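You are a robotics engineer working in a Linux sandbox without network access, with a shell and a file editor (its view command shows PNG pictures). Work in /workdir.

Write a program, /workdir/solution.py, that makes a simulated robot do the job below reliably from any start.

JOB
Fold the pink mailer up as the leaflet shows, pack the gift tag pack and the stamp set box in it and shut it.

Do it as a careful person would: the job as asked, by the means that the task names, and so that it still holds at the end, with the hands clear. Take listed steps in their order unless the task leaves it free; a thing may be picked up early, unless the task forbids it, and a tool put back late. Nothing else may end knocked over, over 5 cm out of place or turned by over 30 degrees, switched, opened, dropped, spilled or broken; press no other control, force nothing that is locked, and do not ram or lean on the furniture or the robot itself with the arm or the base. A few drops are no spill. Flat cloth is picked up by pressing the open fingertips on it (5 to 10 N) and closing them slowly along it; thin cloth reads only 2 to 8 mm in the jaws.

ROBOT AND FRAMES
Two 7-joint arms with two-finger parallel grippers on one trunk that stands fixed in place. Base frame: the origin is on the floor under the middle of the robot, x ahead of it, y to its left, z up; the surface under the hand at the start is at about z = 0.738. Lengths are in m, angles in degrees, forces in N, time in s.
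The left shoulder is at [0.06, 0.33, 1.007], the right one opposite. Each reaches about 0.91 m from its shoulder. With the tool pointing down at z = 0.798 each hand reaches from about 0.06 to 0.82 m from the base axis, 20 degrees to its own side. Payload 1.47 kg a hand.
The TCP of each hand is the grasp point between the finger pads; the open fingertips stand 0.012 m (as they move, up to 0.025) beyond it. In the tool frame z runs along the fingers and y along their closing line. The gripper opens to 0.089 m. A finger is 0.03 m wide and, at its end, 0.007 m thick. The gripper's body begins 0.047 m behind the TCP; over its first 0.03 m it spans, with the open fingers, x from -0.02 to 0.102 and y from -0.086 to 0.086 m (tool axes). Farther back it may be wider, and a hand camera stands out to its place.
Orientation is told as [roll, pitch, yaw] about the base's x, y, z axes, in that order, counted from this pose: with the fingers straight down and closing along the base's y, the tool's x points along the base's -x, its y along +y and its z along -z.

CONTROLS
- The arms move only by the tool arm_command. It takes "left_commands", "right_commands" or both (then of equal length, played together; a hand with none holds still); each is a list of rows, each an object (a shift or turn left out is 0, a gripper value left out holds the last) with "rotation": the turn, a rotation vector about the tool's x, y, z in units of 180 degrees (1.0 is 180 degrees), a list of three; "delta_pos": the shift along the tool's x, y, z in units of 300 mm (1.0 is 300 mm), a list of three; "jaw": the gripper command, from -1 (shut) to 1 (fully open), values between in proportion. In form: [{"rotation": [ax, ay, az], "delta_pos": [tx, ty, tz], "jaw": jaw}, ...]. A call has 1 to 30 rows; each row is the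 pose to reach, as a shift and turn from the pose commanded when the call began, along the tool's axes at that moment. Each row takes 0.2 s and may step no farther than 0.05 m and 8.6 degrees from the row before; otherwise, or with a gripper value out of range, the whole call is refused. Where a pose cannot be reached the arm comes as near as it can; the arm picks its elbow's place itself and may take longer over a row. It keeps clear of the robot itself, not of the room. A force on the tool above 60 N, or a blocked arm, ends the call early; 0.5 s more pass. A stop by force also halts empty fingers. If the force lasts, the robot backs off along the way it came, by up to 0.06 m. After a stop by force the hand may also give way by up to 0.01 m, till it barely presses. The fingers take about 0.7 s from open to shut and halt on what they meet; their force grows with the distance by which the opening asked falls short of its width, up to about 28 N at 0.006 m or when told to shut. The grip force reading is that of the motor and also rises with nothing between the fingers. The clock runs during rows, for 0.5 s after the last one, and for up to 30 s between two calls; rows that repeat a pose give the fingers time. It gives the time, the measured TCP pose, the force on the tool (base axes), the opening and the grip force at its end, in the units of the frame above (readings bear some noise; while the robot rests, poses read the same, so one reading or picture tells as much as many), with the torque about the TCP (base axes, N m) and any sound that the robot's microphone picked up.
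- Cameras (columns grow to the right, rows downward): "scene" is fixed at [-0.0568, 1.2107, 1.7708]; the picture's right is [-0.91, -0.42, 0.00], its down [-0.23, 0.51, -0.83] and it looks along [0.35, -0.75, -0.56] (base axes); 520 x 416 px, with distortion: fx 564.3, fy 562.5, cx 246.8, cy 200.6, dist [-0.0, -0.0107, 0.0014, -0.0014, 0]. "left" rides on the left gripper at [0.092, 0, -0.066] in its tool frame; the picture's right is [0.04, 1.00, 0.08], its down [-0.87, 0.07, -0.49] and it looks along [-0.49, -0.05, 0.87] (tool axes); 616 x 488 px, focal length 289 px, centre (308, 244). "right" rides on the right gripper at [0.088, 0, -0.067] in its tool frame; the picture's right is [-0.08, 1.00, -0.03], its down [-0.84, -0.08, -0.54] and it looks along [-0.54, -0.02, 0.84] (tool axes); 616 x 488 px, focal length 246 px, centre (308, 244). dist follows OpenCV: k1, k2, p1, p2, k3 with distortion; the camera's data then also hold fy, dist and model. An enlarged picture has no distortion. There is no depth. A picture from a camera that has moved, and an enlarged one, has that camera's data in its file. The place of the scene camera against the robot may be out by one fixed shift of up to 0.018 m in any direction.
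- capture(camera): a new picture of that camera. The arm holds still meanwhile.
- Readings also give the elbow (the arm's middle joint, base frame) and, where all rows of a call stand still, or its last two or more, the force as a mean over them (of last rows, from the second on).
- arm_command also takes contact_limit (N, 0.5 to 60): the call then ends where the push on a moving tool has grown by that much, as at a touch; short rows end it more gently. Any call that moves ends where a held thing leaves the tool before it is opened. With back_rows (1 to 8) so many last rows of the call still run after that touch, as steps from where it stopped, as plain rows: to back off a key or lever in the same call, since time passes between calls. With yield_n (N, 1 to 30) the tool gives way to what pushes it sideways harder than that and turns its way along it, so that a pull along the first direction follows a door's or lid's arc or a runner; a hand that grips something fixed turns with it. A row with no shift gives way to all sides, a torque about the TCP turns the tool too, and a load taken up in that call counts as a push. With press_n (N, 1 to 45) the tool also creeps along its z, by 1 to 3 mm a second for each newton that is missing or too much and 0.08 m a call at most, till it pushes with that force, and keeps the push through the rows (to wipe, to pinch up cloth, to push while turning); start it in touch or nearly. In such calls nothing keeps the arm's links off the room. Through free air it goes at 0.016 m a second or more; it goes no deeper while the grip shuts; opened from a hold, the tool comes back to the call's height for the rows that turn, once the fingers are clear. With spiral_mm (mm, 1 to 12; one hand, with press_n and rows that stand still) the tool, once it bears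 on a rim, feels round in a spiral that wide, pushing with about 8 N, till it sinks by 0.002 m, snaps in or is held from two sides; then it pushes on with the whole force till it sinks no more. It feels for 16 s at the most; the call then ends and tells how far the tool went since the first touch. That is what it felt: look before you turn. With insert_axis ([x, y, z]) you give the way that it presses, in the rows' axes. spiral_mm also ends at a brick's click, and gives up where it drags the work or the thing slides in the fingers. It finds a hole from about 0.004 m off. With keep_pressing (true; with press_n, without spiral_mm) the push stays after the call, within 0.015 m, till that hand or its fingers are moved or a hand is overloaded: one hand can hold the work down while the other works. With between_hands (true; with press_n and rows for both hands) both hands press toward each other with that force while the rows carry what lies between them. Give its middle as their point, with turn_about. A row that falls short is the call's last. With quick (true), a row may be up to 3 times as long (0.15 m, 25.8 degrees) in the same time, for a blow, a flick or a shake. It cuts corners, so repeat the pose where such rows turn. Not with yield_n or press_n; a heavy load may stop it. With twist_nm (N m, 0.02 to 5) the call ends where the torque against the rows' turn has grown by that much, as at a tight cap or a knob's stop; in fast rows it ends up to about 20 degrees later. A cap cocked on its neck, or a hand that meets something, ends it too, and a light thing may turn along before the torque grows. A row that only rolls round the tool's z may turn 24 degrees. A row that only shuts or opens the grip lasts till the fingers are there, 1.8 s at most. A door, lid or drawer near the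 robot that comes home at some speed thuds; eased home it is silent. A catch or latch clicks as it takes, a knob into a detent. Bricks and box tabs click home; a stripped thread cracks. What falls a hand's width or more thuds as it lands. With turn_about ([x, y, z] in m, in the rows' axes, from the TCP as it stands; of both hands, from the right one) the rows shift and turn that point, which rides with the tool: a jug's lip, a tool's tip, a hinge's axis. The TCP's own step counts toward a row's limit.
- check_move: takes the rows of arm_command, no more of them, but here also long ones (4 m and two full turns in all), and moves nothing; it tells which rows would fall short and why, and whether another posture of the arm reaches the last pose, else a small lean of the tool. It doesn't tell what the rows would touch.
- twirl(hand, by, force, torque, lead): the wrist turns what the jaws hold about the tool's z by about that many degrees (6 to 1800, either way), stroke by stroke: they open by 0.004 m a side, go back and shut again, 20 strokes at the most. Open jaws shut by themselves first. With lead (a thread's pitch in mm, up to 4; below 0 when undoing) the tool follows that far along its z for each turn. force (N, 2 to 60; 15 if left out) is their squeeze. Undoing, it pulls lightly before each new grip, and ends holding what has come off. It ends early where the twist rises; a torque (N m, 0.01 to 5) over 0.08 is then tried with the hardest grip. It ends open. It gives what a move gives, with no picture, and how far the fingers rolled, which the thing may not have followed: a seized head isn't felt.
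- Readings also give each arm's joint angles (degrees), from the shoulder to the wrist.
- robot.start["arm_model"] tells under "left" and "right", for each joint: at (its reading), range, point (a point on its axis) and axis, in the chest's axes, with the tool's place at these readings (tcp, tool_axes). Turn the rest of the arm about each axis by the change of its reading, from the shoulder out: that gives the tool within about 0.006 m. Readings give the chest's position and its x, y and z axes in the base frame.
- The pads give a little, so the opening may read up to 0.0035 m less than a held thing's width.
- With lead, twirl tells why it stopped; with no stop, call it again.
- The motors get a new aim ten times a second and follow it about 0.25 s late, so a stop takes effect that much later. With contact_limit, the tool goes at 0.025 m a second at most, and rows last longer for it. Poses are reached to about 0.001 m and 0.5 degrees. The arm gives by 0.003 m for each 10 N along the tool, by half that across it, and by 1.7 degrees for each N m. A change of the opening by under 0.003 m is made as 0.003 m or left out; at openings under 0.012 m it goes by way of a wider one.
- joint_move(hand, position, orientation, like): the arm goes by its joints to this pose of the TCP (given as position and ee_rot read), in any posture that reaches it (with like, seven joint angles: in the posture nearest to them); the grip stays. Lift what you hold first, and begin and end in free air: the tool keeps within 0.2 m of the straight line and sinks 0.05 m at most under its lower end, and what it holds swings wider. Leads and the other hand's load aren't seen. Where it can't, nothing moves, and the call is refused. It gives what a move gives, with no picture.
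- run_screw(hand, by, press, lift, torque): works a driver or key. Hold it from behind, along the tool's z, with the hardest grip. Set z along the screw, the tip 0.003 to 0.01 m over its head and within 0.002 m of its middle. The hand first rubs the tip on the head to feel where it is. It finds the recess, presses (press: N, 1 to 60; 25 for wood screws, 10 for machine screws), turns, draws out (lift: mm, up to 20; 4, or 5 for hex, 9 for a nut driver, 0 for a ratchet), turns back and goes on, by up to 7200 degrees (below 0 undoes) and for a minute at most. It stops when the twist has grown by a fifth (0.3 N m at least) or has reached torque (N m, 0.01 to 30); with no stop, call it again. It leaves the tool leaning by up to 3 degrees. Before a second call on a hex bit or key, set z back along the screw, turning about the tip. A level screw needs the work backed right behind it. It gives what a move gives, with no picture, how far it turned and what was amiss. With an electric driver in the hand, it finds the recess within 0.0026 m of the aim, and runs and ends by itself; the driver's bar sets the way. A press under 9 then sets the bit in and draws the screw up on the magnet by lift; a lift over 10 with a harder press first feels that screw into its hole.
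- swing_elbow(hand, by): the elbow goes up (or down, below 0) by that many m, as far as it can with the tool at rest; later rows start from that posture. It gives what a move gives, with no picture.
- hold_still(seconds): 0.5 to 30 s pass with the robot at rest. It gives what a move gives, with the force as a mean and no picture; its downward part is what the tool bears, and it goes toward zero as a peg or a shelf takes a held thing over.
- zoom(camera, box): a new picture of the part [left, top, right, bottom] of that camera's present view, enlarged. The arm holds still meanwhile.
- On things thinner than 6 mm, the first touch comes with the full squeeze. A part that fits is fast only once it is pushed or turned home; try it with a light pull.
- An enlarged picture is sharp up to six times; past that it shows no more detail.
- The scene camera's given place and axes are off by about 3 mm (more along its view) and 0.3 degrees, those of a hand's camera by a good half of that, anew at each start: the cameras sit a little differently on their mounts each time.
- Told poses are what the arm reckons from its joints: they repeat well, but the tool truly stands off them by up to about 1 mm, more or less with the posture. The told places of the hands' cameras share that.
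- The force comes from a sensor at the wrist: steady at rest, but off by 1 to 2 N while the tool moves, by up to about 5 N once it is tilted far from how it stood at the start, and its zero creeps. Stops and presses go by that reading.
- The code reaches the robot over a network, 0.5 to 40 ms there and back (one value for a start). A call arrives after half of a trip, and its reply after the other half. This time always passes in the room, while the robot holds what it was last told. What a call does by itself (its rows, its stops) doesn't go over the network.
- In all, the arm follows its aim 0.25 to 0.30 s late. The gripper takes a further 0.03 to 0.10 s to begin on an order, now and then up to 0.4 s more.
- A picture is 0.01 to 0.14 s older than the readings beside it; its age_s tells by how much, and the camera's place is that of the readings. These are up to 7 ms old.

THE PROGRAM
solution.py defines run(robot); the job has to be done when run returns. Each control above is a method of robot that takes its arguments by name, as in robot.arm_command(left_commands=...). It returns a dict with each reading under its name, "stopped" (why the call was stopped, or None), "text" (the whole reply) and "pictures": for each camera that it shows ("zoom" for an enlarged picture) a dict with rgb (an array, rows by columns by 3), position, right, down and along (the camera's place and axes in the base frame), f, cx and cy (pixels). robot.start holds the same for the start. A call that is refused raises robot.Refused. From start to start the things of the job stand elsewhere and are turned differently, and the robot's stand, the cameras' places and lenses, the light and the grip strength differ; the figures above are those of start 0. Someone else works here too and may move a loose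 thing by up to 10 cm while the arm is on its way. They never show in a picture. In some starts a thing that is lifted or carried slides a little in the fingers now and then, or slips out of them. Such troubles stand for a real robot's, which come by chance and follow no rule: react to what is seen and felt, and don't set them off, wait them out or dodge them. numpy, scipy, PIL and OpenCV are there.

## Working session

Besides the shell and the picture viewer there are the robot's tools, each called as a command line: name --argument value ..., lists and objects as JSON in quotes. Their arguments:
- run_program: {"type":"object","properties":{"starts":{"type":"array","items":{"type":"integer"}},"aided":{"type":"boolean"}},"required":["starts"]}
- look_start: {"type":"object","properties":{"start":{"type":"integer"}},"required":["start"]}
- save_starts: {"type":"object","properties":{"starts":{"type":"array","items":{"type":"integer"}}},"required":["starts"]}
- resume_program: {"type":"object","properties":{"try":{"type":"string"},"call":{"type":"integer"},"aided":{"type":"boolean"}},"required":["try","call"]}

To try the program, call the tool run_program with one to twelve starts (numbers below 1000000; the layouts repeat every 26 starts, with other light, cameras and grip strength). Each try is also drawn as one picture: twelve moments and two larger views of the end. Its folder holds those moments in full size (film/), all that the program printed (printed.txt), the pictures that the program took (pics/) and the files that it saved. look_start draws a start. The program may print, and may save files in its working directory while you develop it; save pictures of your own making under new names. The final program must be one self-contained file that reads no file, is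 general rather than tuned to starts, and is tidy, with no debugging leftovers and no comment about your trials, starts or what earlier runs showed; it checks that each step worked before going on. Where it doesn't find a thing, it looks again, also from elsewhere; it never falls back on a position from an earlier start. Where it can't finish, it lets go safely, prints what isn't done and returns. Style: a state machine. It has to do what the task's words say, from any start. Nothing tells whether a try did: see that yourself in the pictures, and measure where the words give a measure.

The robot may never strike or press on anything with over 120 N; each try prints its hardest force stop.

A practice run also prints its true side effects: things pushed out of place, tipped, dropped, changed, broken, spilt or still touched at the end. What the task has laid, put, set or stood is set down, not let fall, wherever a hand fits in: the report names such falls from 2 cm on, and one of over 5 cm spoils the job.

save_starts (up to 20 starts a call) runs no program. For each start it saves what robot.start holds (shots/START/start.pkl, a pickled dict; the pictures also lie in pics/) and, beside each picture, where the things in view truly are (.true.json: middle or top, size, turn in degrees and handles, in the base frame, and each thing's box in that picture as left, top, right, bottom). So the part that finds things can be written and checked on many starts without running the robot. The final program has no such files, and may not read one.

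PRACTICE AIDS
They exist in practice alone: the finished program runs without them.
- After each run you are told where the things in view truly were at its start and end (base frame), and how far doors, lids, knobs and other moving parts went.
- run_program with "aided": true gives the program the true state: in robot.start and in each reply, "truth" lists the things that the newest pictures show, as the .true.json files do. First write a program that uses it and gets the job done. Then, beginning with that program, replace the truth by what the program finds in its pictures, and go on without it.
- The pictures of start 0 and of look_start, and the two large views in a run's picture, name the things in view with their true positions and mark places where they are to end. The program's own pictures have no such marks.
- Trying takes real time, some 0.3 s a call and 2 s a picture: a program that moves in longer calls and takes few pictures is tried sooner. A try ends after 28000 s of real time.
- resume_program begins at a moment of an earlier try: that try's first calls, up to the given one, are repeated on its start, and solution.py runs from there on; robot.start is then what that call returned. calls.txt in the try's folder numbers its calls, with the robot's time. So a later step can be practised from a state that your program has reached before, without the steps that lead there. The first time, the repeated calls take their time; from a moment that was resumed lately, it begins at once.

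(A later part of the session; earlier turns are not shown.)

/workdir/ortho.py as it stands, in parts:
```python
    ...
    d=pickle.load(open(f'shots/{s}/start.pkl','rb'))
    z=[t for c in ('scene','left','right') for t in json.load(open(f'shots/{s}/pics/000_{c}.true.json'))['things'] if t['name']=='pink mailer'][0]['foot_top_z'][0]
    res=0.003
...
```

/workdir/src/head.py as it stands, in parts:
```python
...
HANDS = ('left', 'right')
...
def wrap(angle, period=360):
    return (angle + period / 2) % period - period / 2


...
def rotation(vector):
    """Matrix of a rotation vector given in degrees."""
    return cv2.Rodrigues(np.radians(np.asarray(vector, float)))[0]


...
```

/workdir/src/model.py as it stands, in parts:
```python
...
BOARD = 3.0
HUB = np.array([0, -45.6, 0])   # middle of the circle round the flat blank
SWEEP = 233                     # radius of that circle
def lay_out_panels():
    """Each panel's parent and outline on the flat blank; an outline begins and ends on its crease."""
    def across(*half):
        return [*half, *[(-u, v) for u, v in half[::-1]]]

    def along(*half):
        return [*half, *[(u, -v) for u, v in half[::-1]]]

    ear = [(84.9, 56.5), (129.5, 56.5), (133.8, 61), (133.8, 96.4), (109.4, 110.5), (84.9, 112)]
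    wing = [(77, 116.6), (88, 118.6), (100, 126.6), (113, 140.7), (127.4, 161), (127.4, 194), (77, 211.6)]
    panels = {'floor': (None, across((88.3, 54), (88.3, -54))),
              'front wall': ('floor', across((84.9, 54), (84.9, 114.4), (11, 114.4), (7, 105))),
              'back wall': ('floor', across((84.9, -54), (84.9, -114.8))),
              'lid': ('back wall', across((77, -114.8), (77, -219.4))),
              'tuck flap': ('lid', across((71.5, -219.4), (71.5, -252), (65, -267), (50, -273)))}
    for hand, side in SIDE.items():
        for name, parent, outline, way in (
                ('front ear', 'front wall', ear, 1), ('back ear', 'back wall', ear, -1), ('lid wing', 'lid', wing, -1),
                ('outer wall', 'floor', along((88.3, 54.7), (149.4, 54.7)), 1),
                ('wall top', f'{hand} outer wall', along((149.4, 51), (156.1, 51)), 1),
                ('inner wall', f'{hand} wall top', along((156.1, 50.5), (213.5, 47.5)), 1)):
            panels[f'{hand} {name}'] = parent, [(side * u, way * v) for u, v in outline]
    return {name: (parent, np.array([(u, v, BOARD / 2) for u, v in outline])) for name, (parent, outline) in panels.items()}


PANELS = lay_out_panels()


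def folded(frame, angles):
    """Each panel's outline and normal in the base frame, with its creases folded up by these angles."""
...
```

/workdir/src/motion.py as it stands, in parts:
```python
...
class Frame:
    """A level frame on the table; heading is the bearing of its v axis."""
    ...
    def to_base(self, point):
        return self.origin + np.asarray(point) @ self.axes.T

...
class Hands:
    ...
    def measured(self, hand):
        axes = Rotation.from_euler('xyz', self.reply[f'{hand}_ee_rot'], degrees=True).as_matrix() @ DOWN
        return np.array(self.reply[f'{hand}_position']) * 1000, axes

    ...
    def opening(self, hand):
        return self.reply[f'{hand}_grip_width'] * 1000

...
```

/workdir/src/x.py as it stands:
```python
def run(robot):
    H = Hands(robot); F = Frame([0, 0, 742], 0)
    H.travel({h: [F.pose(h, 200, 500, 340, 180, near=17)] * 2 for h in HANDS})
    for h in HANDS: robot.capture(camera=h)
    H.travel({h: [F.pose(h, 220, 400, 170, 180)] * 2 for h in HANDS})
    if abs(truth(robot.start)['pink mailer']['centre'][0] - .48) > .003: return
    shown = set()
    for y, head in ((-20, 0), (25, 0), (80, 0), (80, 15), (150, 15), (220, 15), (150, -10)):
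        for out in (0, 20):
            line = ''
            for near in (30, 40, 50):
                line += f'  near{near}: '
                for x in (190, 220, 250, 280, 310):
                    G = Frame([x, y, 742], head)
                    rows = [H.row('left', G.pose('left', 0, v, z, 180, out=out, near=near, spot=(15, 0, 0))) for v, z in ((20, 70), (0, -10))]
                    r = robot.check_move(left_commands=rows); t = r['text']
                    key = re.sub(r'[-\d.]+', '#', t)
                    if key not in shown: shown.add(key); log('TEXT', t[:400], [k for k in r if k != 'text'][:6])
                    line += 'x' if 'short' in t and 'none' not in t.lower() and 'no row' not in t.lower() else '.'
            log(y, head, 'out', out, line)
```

View /workdir/pics/m.png

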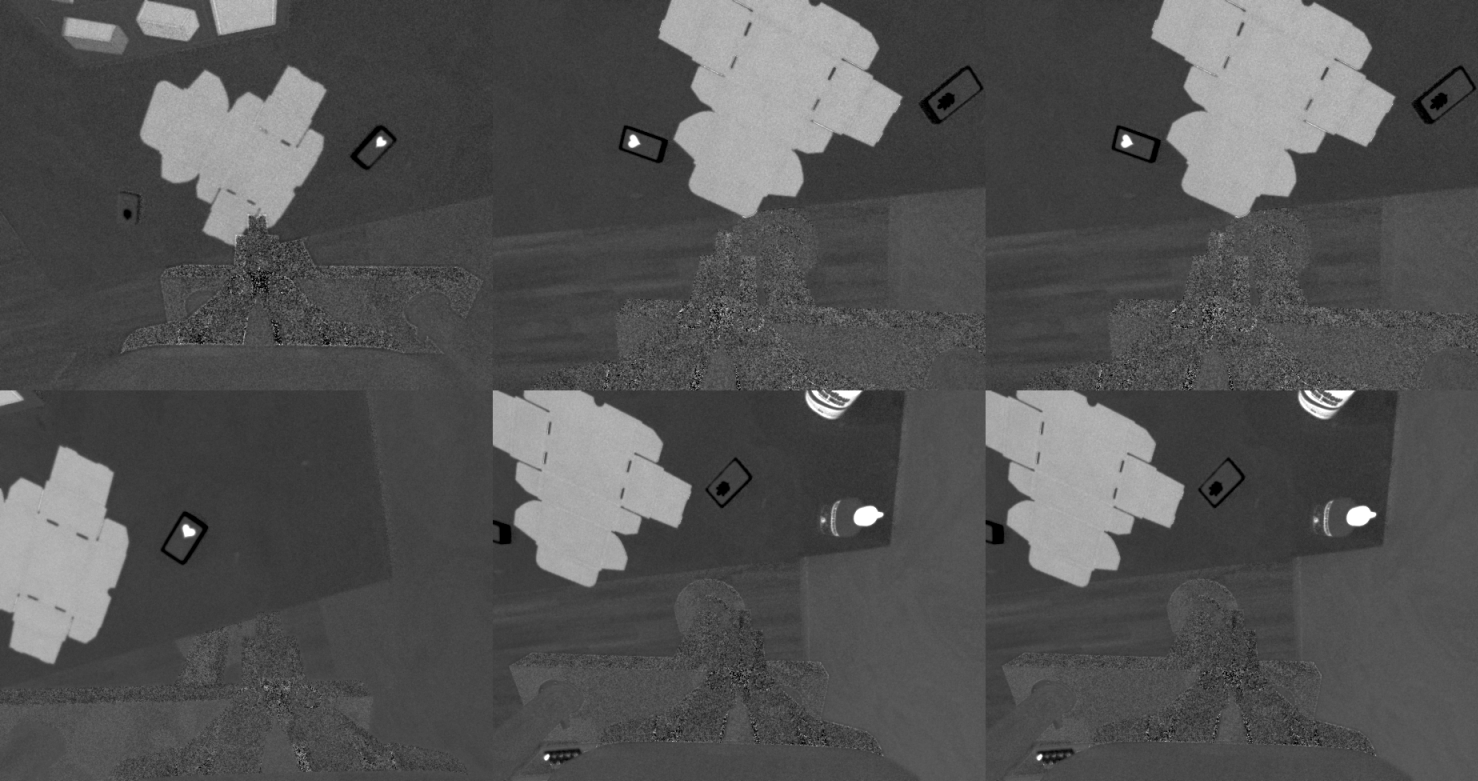

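```bash
cd /workdir && cat > rec.py <<'E'
import pickle,glob,os
def load(run):
    out=[]; d=f'/workdir/runs/{run}'
    if not os.path.isdir(d): d=glob.glob(d+'*')[0]
    with open(d+'/rec.pkl','rb') as f:
        while True:
            try: out.append(pickle.load(f))
            except EOFError: return out
E
cat > src/vision.py <<'E'
# ---------------------------------------------------------------- seeing

def grid(*ranges):
    return np.stack(np.meshgrid(*ranges, indexing='ij'), -1)


def gripper_blocks(jaw):
    """Blocks that enclose a hand, each as points in the tool's frame."""
    half = jaw / 2
    blocks = [((-18, 18), (half - 2, half + 16), (-25, 27)), ((-18, 18), (2 - half, -half - 16), (-25, 27)),
              ((-18, 18), (-62 - half / 2, 62 + half / 2), (-60, -15)), ((-38, 38), (-54, 54), (-150, -45)),
              ((-60, 60), (-60, 60), (-330, -150)), ((25, 115), (-25, 25), (-125, -60))]
    return [grid(*[np.linspace(*span, 5) for span in block]).reshape(-1, 3) for block in blocks]


def tint(rgb, weights):
    return rgb @ np.float32(weights) / rgb.mean(-1)


class Camera:
    """What has been learnt about a hand's camera: its colour cast and the error of its told place."""

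    def __init__(self):
        self.neutral, self.error = None, np.zeros(6)


class View:
    """One picture of a hand's camera."""

    def __init__(self, picture, camera, hands):
        self.camera, self.focal, self.centre = camera, picture['f'], np.array([picture['cx'], picture['cy']]) - 0.5
        self.told = np.array(picture['position']) * 1000, np.array([picture[axis] for axis in ('right', 'down', 'along')])
        self.correct(camera.error)
        hidden = np.zeros(picture['rgb'].shape[:2], np.uint8)
        for hand in HANDS:
            tcp, axes = hands.measured(hand)
            for block in gripper_blocks(hands.opening(hand)):
                block = tcp + block @ axes.T
                block = block[(block - self.origin) @ self.axes[2] > 5]
                if len(block):
                    cv2.fillConvexPoly(hidden, cv2.convexHull(self.project(block).astype(np.int32)), 1)
        self.free = hidden == 0
        self.rgb = picture['rgb'].astype(np.float32) + 8
        if camera.neutral is None:
            upper = cv2.blur(self.rgb, (5, 5))[:len(hidden) // 2].reshape(-1, 3)
            magenta = tint(upper, MAGENTA)
            camera.neutral = np.median(upper[magenta < np.percentile(magenta, 20) + 0.06], 0)
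        self.rgb /= camera.neutral
        magenta = tint(self.rgb, MAGENTA) * (cv2.blur(self.rgb[..., 0], (3, 3)) > 0.3)
        coloured = magenta[self.free & (magenta > 0.11)]
        level = np.median(coloured) if len(coloured) > 500 else 0.2
        self.pink = np.clip((magenta / level - 0.5) / 0.6 + 0.5, 0, 1).astype(np.float32)

    def correct(self, error):
        origin, axes = self.told
        self.origin, self.axes = origin + error[:3] @ axes, rotation(error[3:]) @ axes

    def project(self, points):
        local = (points - self.origin) @ self.axes.T
        return self.centre + self.focal * local[..., :2] / np.maximum(local[..., 2:], 5)

    def meet(self, pixels, height):
        """Where the rays of these pixels meet a level plane."""
        rays = np.c_[(pixels - self.centre) / self.focal, np.ones(len(pixels))] @ self.axes
        return self.origin + rays * (height - self.origin[2]) / np.minimum(rays[:, 2:], -0.05)

    def sample(self, image, points):
        """The image's values at a grid of points; NaN where they are out of sight."""
        image = image.astype(np.float32)
        image[~self.free] = np.nan
        return cv2.remap(image, self.project(points).astype(np.float32), None, cv2.INTER_LINEAR,
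                         borderValue=(np.nan,) * 3)


MAGENTA = (0.5, -1, 0.5)


def frame_of(state):
    return Frame([state['x'], state['y'], state['z']], state['heading'])


def drawn(view, shape, scale):
    """How pink the view, shrunk by scale, would be with the mailer in this shape.  Cut edges are not pink."""
    rows, columns = (round(size * scale) for size in view.free.shape)
    canvas = np.zeros((2 * rows, 2 * columns), np.uint8)
    for name in sorted(shape, key=lambda name: -np.linalg.norm(shape[name][0].mean(0) - view.origin)):
        outline, normal = shape[name]
        toward = normal * np.sign(normal @ (view.origin - outline[0])) * BOARD / 2
        pixels = view.project(np.array([outline + toward, outline - toward]))
        face, back = np.round(((pixels + 0.5) * 2 * scale - 0.5) * 16).astype(np.int32)
        for i, cut in enumerate(CUT[name]):
            edge = np.array([face[i - 1], face[i], back[i], back[i - 1]])
            cv2.fillConvexPoly(canvas, edge, 0 if cut else 255, shift=4)
        cv2.fillPoly(canvas, [face], 255, shift=4)
    return shrunk(canvas, 0.5) / 255


def shrunk(image, scale):
    size = [round(size * scale) for size in image.shape[::-1]]
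    return cv2.GaussianBlur(cv2.resize(image, size, interpolation=cv2.INTER_AREA).astype(np.float32), (5, 5), 1)


def fit(views, state, spreads, scales=(0.125, 0.25, 0.5, 1)):
    """Adjusts the values named in spreads, each trusted to about that much, till the mailer covers what is pink.

    A name (camera, index) stands for a part of that camera's error.
    """
    names, spread = list(spreads), np.array(list(spreads.values()), float)
    first = np.array([name[0].error[name[1]] if isinstance(name, tuple) else state[name] for name in names], float)

    def pictures(values, scale):
        trial = {**state, **dict(zip(names, values))}
        shape = folded(frame_of(trial), trial)
        for view in views:
            view.correct(np.array([trial.get((view.camera, i), error) for i, error in enumerate(view.camera.error)]))
        return np.concatenate([drawn(view, shape, scale).ravel() for view in views])

    values = first.copy()
    for scale in scales:
        seen = np.concatenate([shrunk(view.pink, scale).ravel() for view in views])
        free = np.concatenate([shrunk(np.float32(view.free), scale).ravel() > 0.97 for view in views])
        steps = np.diag(np.minimum(spread, 0.7 / scale))
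        for _ in range(6):
            now = pictures(values, scale)
            band = np.flatnonzero(free & (now > 0.03) & (now < 0.97))
            slopes = np.array([(pictures(values + step, scale)[band] - pictures(values - step, scale)[band])
                               / (2 * step.max()) for step in steps])
            misfit = seen[band] - now[band]
            weighted = slopes / (1 + (misfit * scale / 0.3) ** 2) * 2
            change = np.linalg.solve(weighted @ slopes.T + np.diag(spread ** -2),
                                     weighted @ misfit + (first - values) / spread ** 2)
            values += change
            if np.all(np.abs(change) < 0.4 * steps.max(0)):
                break
    pictures(values, scales[0])
    return {**state, **dict(zip(names, values))}


def find_blank(views, table):
    """Searches the whole table for the flat blank.  Returns its rough state."""
    cell = 5
    xs, ys = np.arange(50, 1050, cell), np.arange(-700, 700, cell)
    votes = np.array([view.sample(view.pink, grid(xs, ys, [table + BOARD])[:, :, 0]) - 0.5 for view in views])
    evidence = np.float32(np.nansum(votes, 0) / np.maximum(np.isfinite(votes).sum(0), 1))
    reach, found = SWEEP // cell + 5, []
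    for heading in range(-180, 180, 4):
        frame = Frame(Frame([0, 0, 0], heading).to_base(-HUB), heading)
        template = np.zeros((2 * reach + 1,) * 2, np.float32)
        for outline, _ in folded(frame, {}).values():
            cv2.fillPoly(template, [np.round(outline[:, 1::-1] / cell + reach).astype(np.int32)], 1)
        template = 2 * template - cv2.dilate(template, np.ones((7, 7)))
        _, score, _, (column, row) = cv2.minMaxLoc(cv2.matchTemplate(evidence, template, cv2.TM_CCORR))
        found.append((score, xs[row + reach] + frame.origin[0], ys[column + reach] + frame.origin[1], heading))
    _, x, y, heading = max(found)
    return {'x': x, 'y': y, 'z': table, 'heading': heading}


def find_edge(views, hub):
    """The table's near edge, as a frame that lies on it opposite the hub and heads into the table, or None."""
    depths, found = np.arange(-380, -60, 2.0), []
    for heading in np.arange(-30, 30.1, 0.5):
        points = Frame(hub, heading).to_base(grid(np.arange(-350, 351, 7.0), depths, [0])[:, :, 0])
        steps = []
        for view in views:
            colour = view.sample(view.rgb, points)
            colour[~(view.sample(view.pink, points) < 0.5) | (points[..., 0] < 200)] = np.nan
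            steps.append(np.abs(colour[:, 4:] - colour[:, :-4]).sum(-1))
        steps = np.concatenate(steps)
        seen = np.isfinite(steps).sum(0) > 40
        strength = np.nanpercentile(steps[:, seen], 30, axis=0)
        found += [(value, depth, heading) for value, depth in zip(strength - np.median(strength), depths[2:-2][seen])]
    if not found:
        return None
    found = np.array(found)
    best = found[found[:, 0].argmax()]
    return Frame(Frame(hub, best[2]).to_base([0, best[1], 0]), best[2]), found


E
python3 - <<'E'
s=open('/workdir/src/model.py').read()
s=s.replace('''PANELS = lay_out_panels()
''','''def cut_edges(outline):
    """Tells for the edge that leads to each corner whether it is cut rather than creased."""
    creases = np.array([(other[0] + other[-1]) / 2 for parent, other in PANELS.values() if parent])
    return [np.linalg.norm(creases - middle, axis=1).min() > 2 for middle in (outline + np.roll(outline, 1, 0)) / 2]


PANELS = lay_out_panels()
CUT = {name: cut_edges(outline) for name, (_, outline) in PANELS.items()}
''').replace("min() > 2 for","min() > 3.2 for")
open('/workdir/src/model.py','w').write(s)
E
cat > vt.py <<'E'
import sys,time,pickle,json,glob,numpy as np,cv2,math
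sys.path.insert(0,'/workdir')
from rec import load
G=globals(); exec(''.join(open('/workdir/src/'+f+'.py').read() for f in ('head','motion','model','vision')),G)
np.set_printoptions(precision=1,suppress=True,linewidth=200)
class FH(Hands):
    def __init__(s,r): s.reply=r
def true_pose(things):
    """pose from all pivots that lie in the floor's plane"""
    T={t['name'].replace('pink mailer ',''):t for t in things}
    ref={'pink mailer':(0,0),'front wall':(0,54),'back wall':(0,-54),'left outer wall':(88.3,0),'right outer wall':(-88.3,0)}
    flat=lambda n:abs(T.get(n,{}).get('now',9))<.6
    if flat('back wall'): ref['lid']=(0,-114.8); ref['tuck flap']=(0,-219.4)
    for n,s in (('left',1),('right',-1)):
        if flat(n+' outer wall'): ref[n+' wall top']=(s*149.4,0); ref[n+' inner wall']=(s*156.1,0)
    A=[];B=[]
    for n,p in ref.items():
        if n in T: A.append(complex(*p)); q=T[n].get('pivot',T[n]['centre']); B.append(complex(q[0],q[1])*1000)
    if 'pink mailer' not in T: return None
    m=T['pink mailer']; A=np.array(A);B=np.array(B)
    r=((B-B.mean())*(A-A.mean()).conj()).sum()+3300*np.exp(1j*math.radians(m['yaw']-180)); r/=abs(r); o=(B-r*A).mean()
    return dict(x=o.real,y=o.imag,z=(sum(m['foot_top_z'])+m['centre'][2])/3*1000-1.6,heading=wrap(math.degrees(np.angle(r))+90))
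def err(s,t): return np.array([s['x']-t['x'],s['y']-t['y'],s['z']-t['z'],wrap(s['heading']-t['heading'])])
E
cat > /tmp/t1.py <<'E'
exec(open('/workdir/vt.py').read())
for s in (6,10,1):
    L=load(f'030_start{s}'); cams={h:Camera() for h in HANDS}; t0=time.time()
    V=[View(p,cams[k],FH(r)) for n,r in L[:4] if n=='capture' for k,p in r['pictures'].items()]
    V0=[View(L[0][1]['pictures'][h],cams[h],FH(L[0][1])) for h in HANDS]
    T=true_pose(L[0][1]['truth']+L[2][1]['truth']+L[3][1]['truth'])
    st=find_blank(V,742); print(s,'rough',err(st,T),time.time()-t0)
    sp=dict(x=30,y=30,z=15,heading=10)
    st=fit(V,st,sp); print(' both',err(st,T),time.time()-t0)
    for v in V+V0: print('  one',err(fit([v],{**st,'z':T['z']},dict(x=30,y=30,heading=10)),T))
    t0=time.time();e,found=find_edge(V,frame_of(st).to_base(HUB)); print(' edge',e.origin,e.heading,time.time()-t0)
    f=found[found[:,2]==e.heading]; print((f[:,0]*100).round().astype(int))
    t0=time.time();c=fit(V+V0,st,{**sp,**{(cams[h],i):(1.2 if i<3 else .15) for h in HANDS for i in range(6)}},(1,)); print(' cal',err(c,T),[round(v,2) for k,v in c.items() if isinstance(k,tuple)],time.time()-t0)
E
python3 /tmp/t1.py 2>&1 | sed 's/np.float64//g'
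```

```text
Traceback (most recent call last):
  File "/tmp/t1.py", line 4, in <module>
    V=[View(p,cams[k],FH(r)) for n,r in L[:4] if n=='capture' for k,p in r['pictures'].items()]
       ~~~~^^^^^^^^^^^^^^^^^
  File "<string>", line 309, in __init__
  File "<string>", line 134, in measured
KeyError: 'left_ee_rot'
```

```bash
cd /workdir && python3 - <<'E'
from rec import load
L=load('030_start1')
for n,r in L[1:3]: print(n,list(r.keys()),r['text'][:200], list(r['pictures']))
E
cat >> vt.py <<'E'
def merged(L):
    last={}; out=[]
    for n,r in L:
        if isinstance(r,dict): last={**last,**r}
        out.append((n,last))
    return out
E
sed -i "s/L=load(f'030_start{s}')/L=merged(load(f'030_start{s}'))/" /tmp/t1.py; python3 /tmp/t1.py 2>&1 | sed 's/np.float64//g'
```

```text
arm_command ['stopped', 'text', 'time_s', 'left_position', 'left_ee_rot', 'left_wrist_force', 'left_moment', 'left_grip_width', 'left_finger_force', 'left_joint angles', 'left_elbow', 'right_position', 'right_ee_rot', 'right_wrist_force', 'right_moment', 'right_grip_width', 'right_finger_force', 'right_joint angles', 'right_elbow', "left joints allow a turn about the tool's z of", "right joints allow a turn about the tool's z of", 'chest position', 'chest axes', 'truth', 'pictures'] time_s: 2.6
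left_position: [0.4933, 0.2001, 1.1048]
left_ee_rot: [0.1, 16.9, 179.9]
left_wrist_force: [0.3, 0.1, -0.1]
left_moment: [-0.02, 0.03, -0.01]
left_grip_width: 0.0
left_finger_force: 22.5
le []
capture ['stopped', 'text', 'taken', 'truth', 'pictures'] taken ['left']
6 rough [ 2.1  0.9  4.3 -1.9] 0.23577237129211426
 both [ 1.  -2.1 -1.7 -0.2] 0.4554886817932129
  one [ 1.1 -2.4  0.  -0.1]
  one [ 1.  -2.1  0.  -0.2]
  one [-0.6  2.9  0.  -0.2]
  one [ 1.  -2.1  0.  -0.2]
 edge [268.5 162.  736. ] 14.5 2.1520960330963135
[ 0  1  0  1  1  0  0  0  1  0  1  0  1  0  0  1  0  1  1  0  0 -1  0 -1  0  0  1  0  0  2  2  0  0  1  4 15 31 38 33 19  6  0  0  0  0  0  0  0  0  0  0  0  0 -1  0 -1  0 -1  0  0  0  0  0 -1  0  0
  0 -1 -1 -1 -1 -1  0 -1 -1 -1 -1  0  0 -1 -1 -1  0  0 -1  0 -1 -1  0 -1 -1 -1  0  0  0  0  0  0  0  0 -1  0  0  0  0  0  0  0  0  0  1  0  0  0  1  1  1  1  1  1  1  1  1  1  1  1]
 cal [ 0.2  0.2 -2.  -0.3] [(-2.07), (0.04), (1.21), (0.03), (0.03), (-0.03), (0.0), (0.0), (0.0), (0.0), (0.0), (0.0)] 1.432267665863037
10 rough [-2.3 -2.2  1.9 -1.3] 0.19550490379333496
 both [-1.4  0.4  1.1  0.2] 0.4160425662994385
  one [0.1 0.5 0.  0.3]
  one [-4.6  0.4  0.  -0.1]
  one [-3.7  5.1  0.   0.3]
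  one [-2.8 -7.   0.   0.1]
 edge [429.1 113.  741.1] 9.0 1.7749614715576172
[ 1  1  0  1  0  0  0  0  1  0  0  0  0  0  0 -1  0 -1  0  0 -1  0  0  0  0 -1  0 -1 -1  0  1  0  0  1  0  0  1  3  2  2  3  3  1  0  2  3  1  1  1  2  2  1  1  1  1  3  2  2  1  3  3  1  1  3  3  3
  3  4  4  2  1  2  2  3  3  2  1  5  9 12 45 45 11  2  0 -1 -2 -2 -2 -2 -2 -2 -2 -2 -2 -2 -2 -2 -2 -2 -2 -2 -2 -2 -2 -2 -2 -2 -2 -2 -2 -2 -2 -2 -2 -2 -2 -2 -2 -2 -2 -2 -2 -2 -2 -2 -2 -2 -2 -2 -2 -2
 -1 -1  0  0 -1  0  0  0  0  1  1  1  1  2  1  2  3  4  4  6  3  3  3  3]
 cal [-2.1  2.  -0.5  0.1] [(-0.55), (0.23), (0.51), (0.17), (0.2), (-0.13), (-3.43), (-0.13), (-3.34), (-0.19), (-0.41), (-0.02)] 1.1157777309417725
1 rough [ 0.8 -1.3  3.3 -0.1] 0.16714978218078613
 both [ 0.4  0.  -1.  -0.1] 0.3233976364135742
  one [-0.3  1.   0.   0.2]
  one [ 0.7 -0.4  0.  -0.3]
  one [1.6 1.2 0.  0.1]
  one [-1.1 -2.8  0.  -0.3]
 edge [318.1 -51.3 737.7] -12.0 1.6321296691894531
[ 0  0  1  1  0  1  0  0  0 -1  0  1  0  2  2  3  3  4  2  3  4  2  1  2  2  1  2  1  1  1  0  0  0  0  0  0  0  0  1  1  0  0  0  0  0  0  0  1  2  2  8 25 28 20 15  3  0 -1 -1 -1 -1 -1 -1 -1 -1 -1
 -1 -1 -1 -1 -1 -1 -1 -1 -1 -1 -1 -1 -1 -1 -1 -1 -1 -1 -1 -1 -1 -1 -1 -1 -1 -1 -1 -1 -1 -1 -1 -1 -1 -1 -1 -1 -1 -1 -1 -1  0  0  0  0  0  0  0  0  0  0  0  0  0  0  1  0  0  1  0  0  0  0  0  1  0  0
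  0  0  0  0  0  0  0  0  0  0  0  0 -1 -1]
 cal [-0.1 -0.4 -1.5 -0.1] [(-1.87), (-0.24), (0.06), (-0.13), (-0.07), (-0.25), (0.46), (1.34), (0.54), (-0.08), (-0.08), (0.17)] 1.2514562606811523
```

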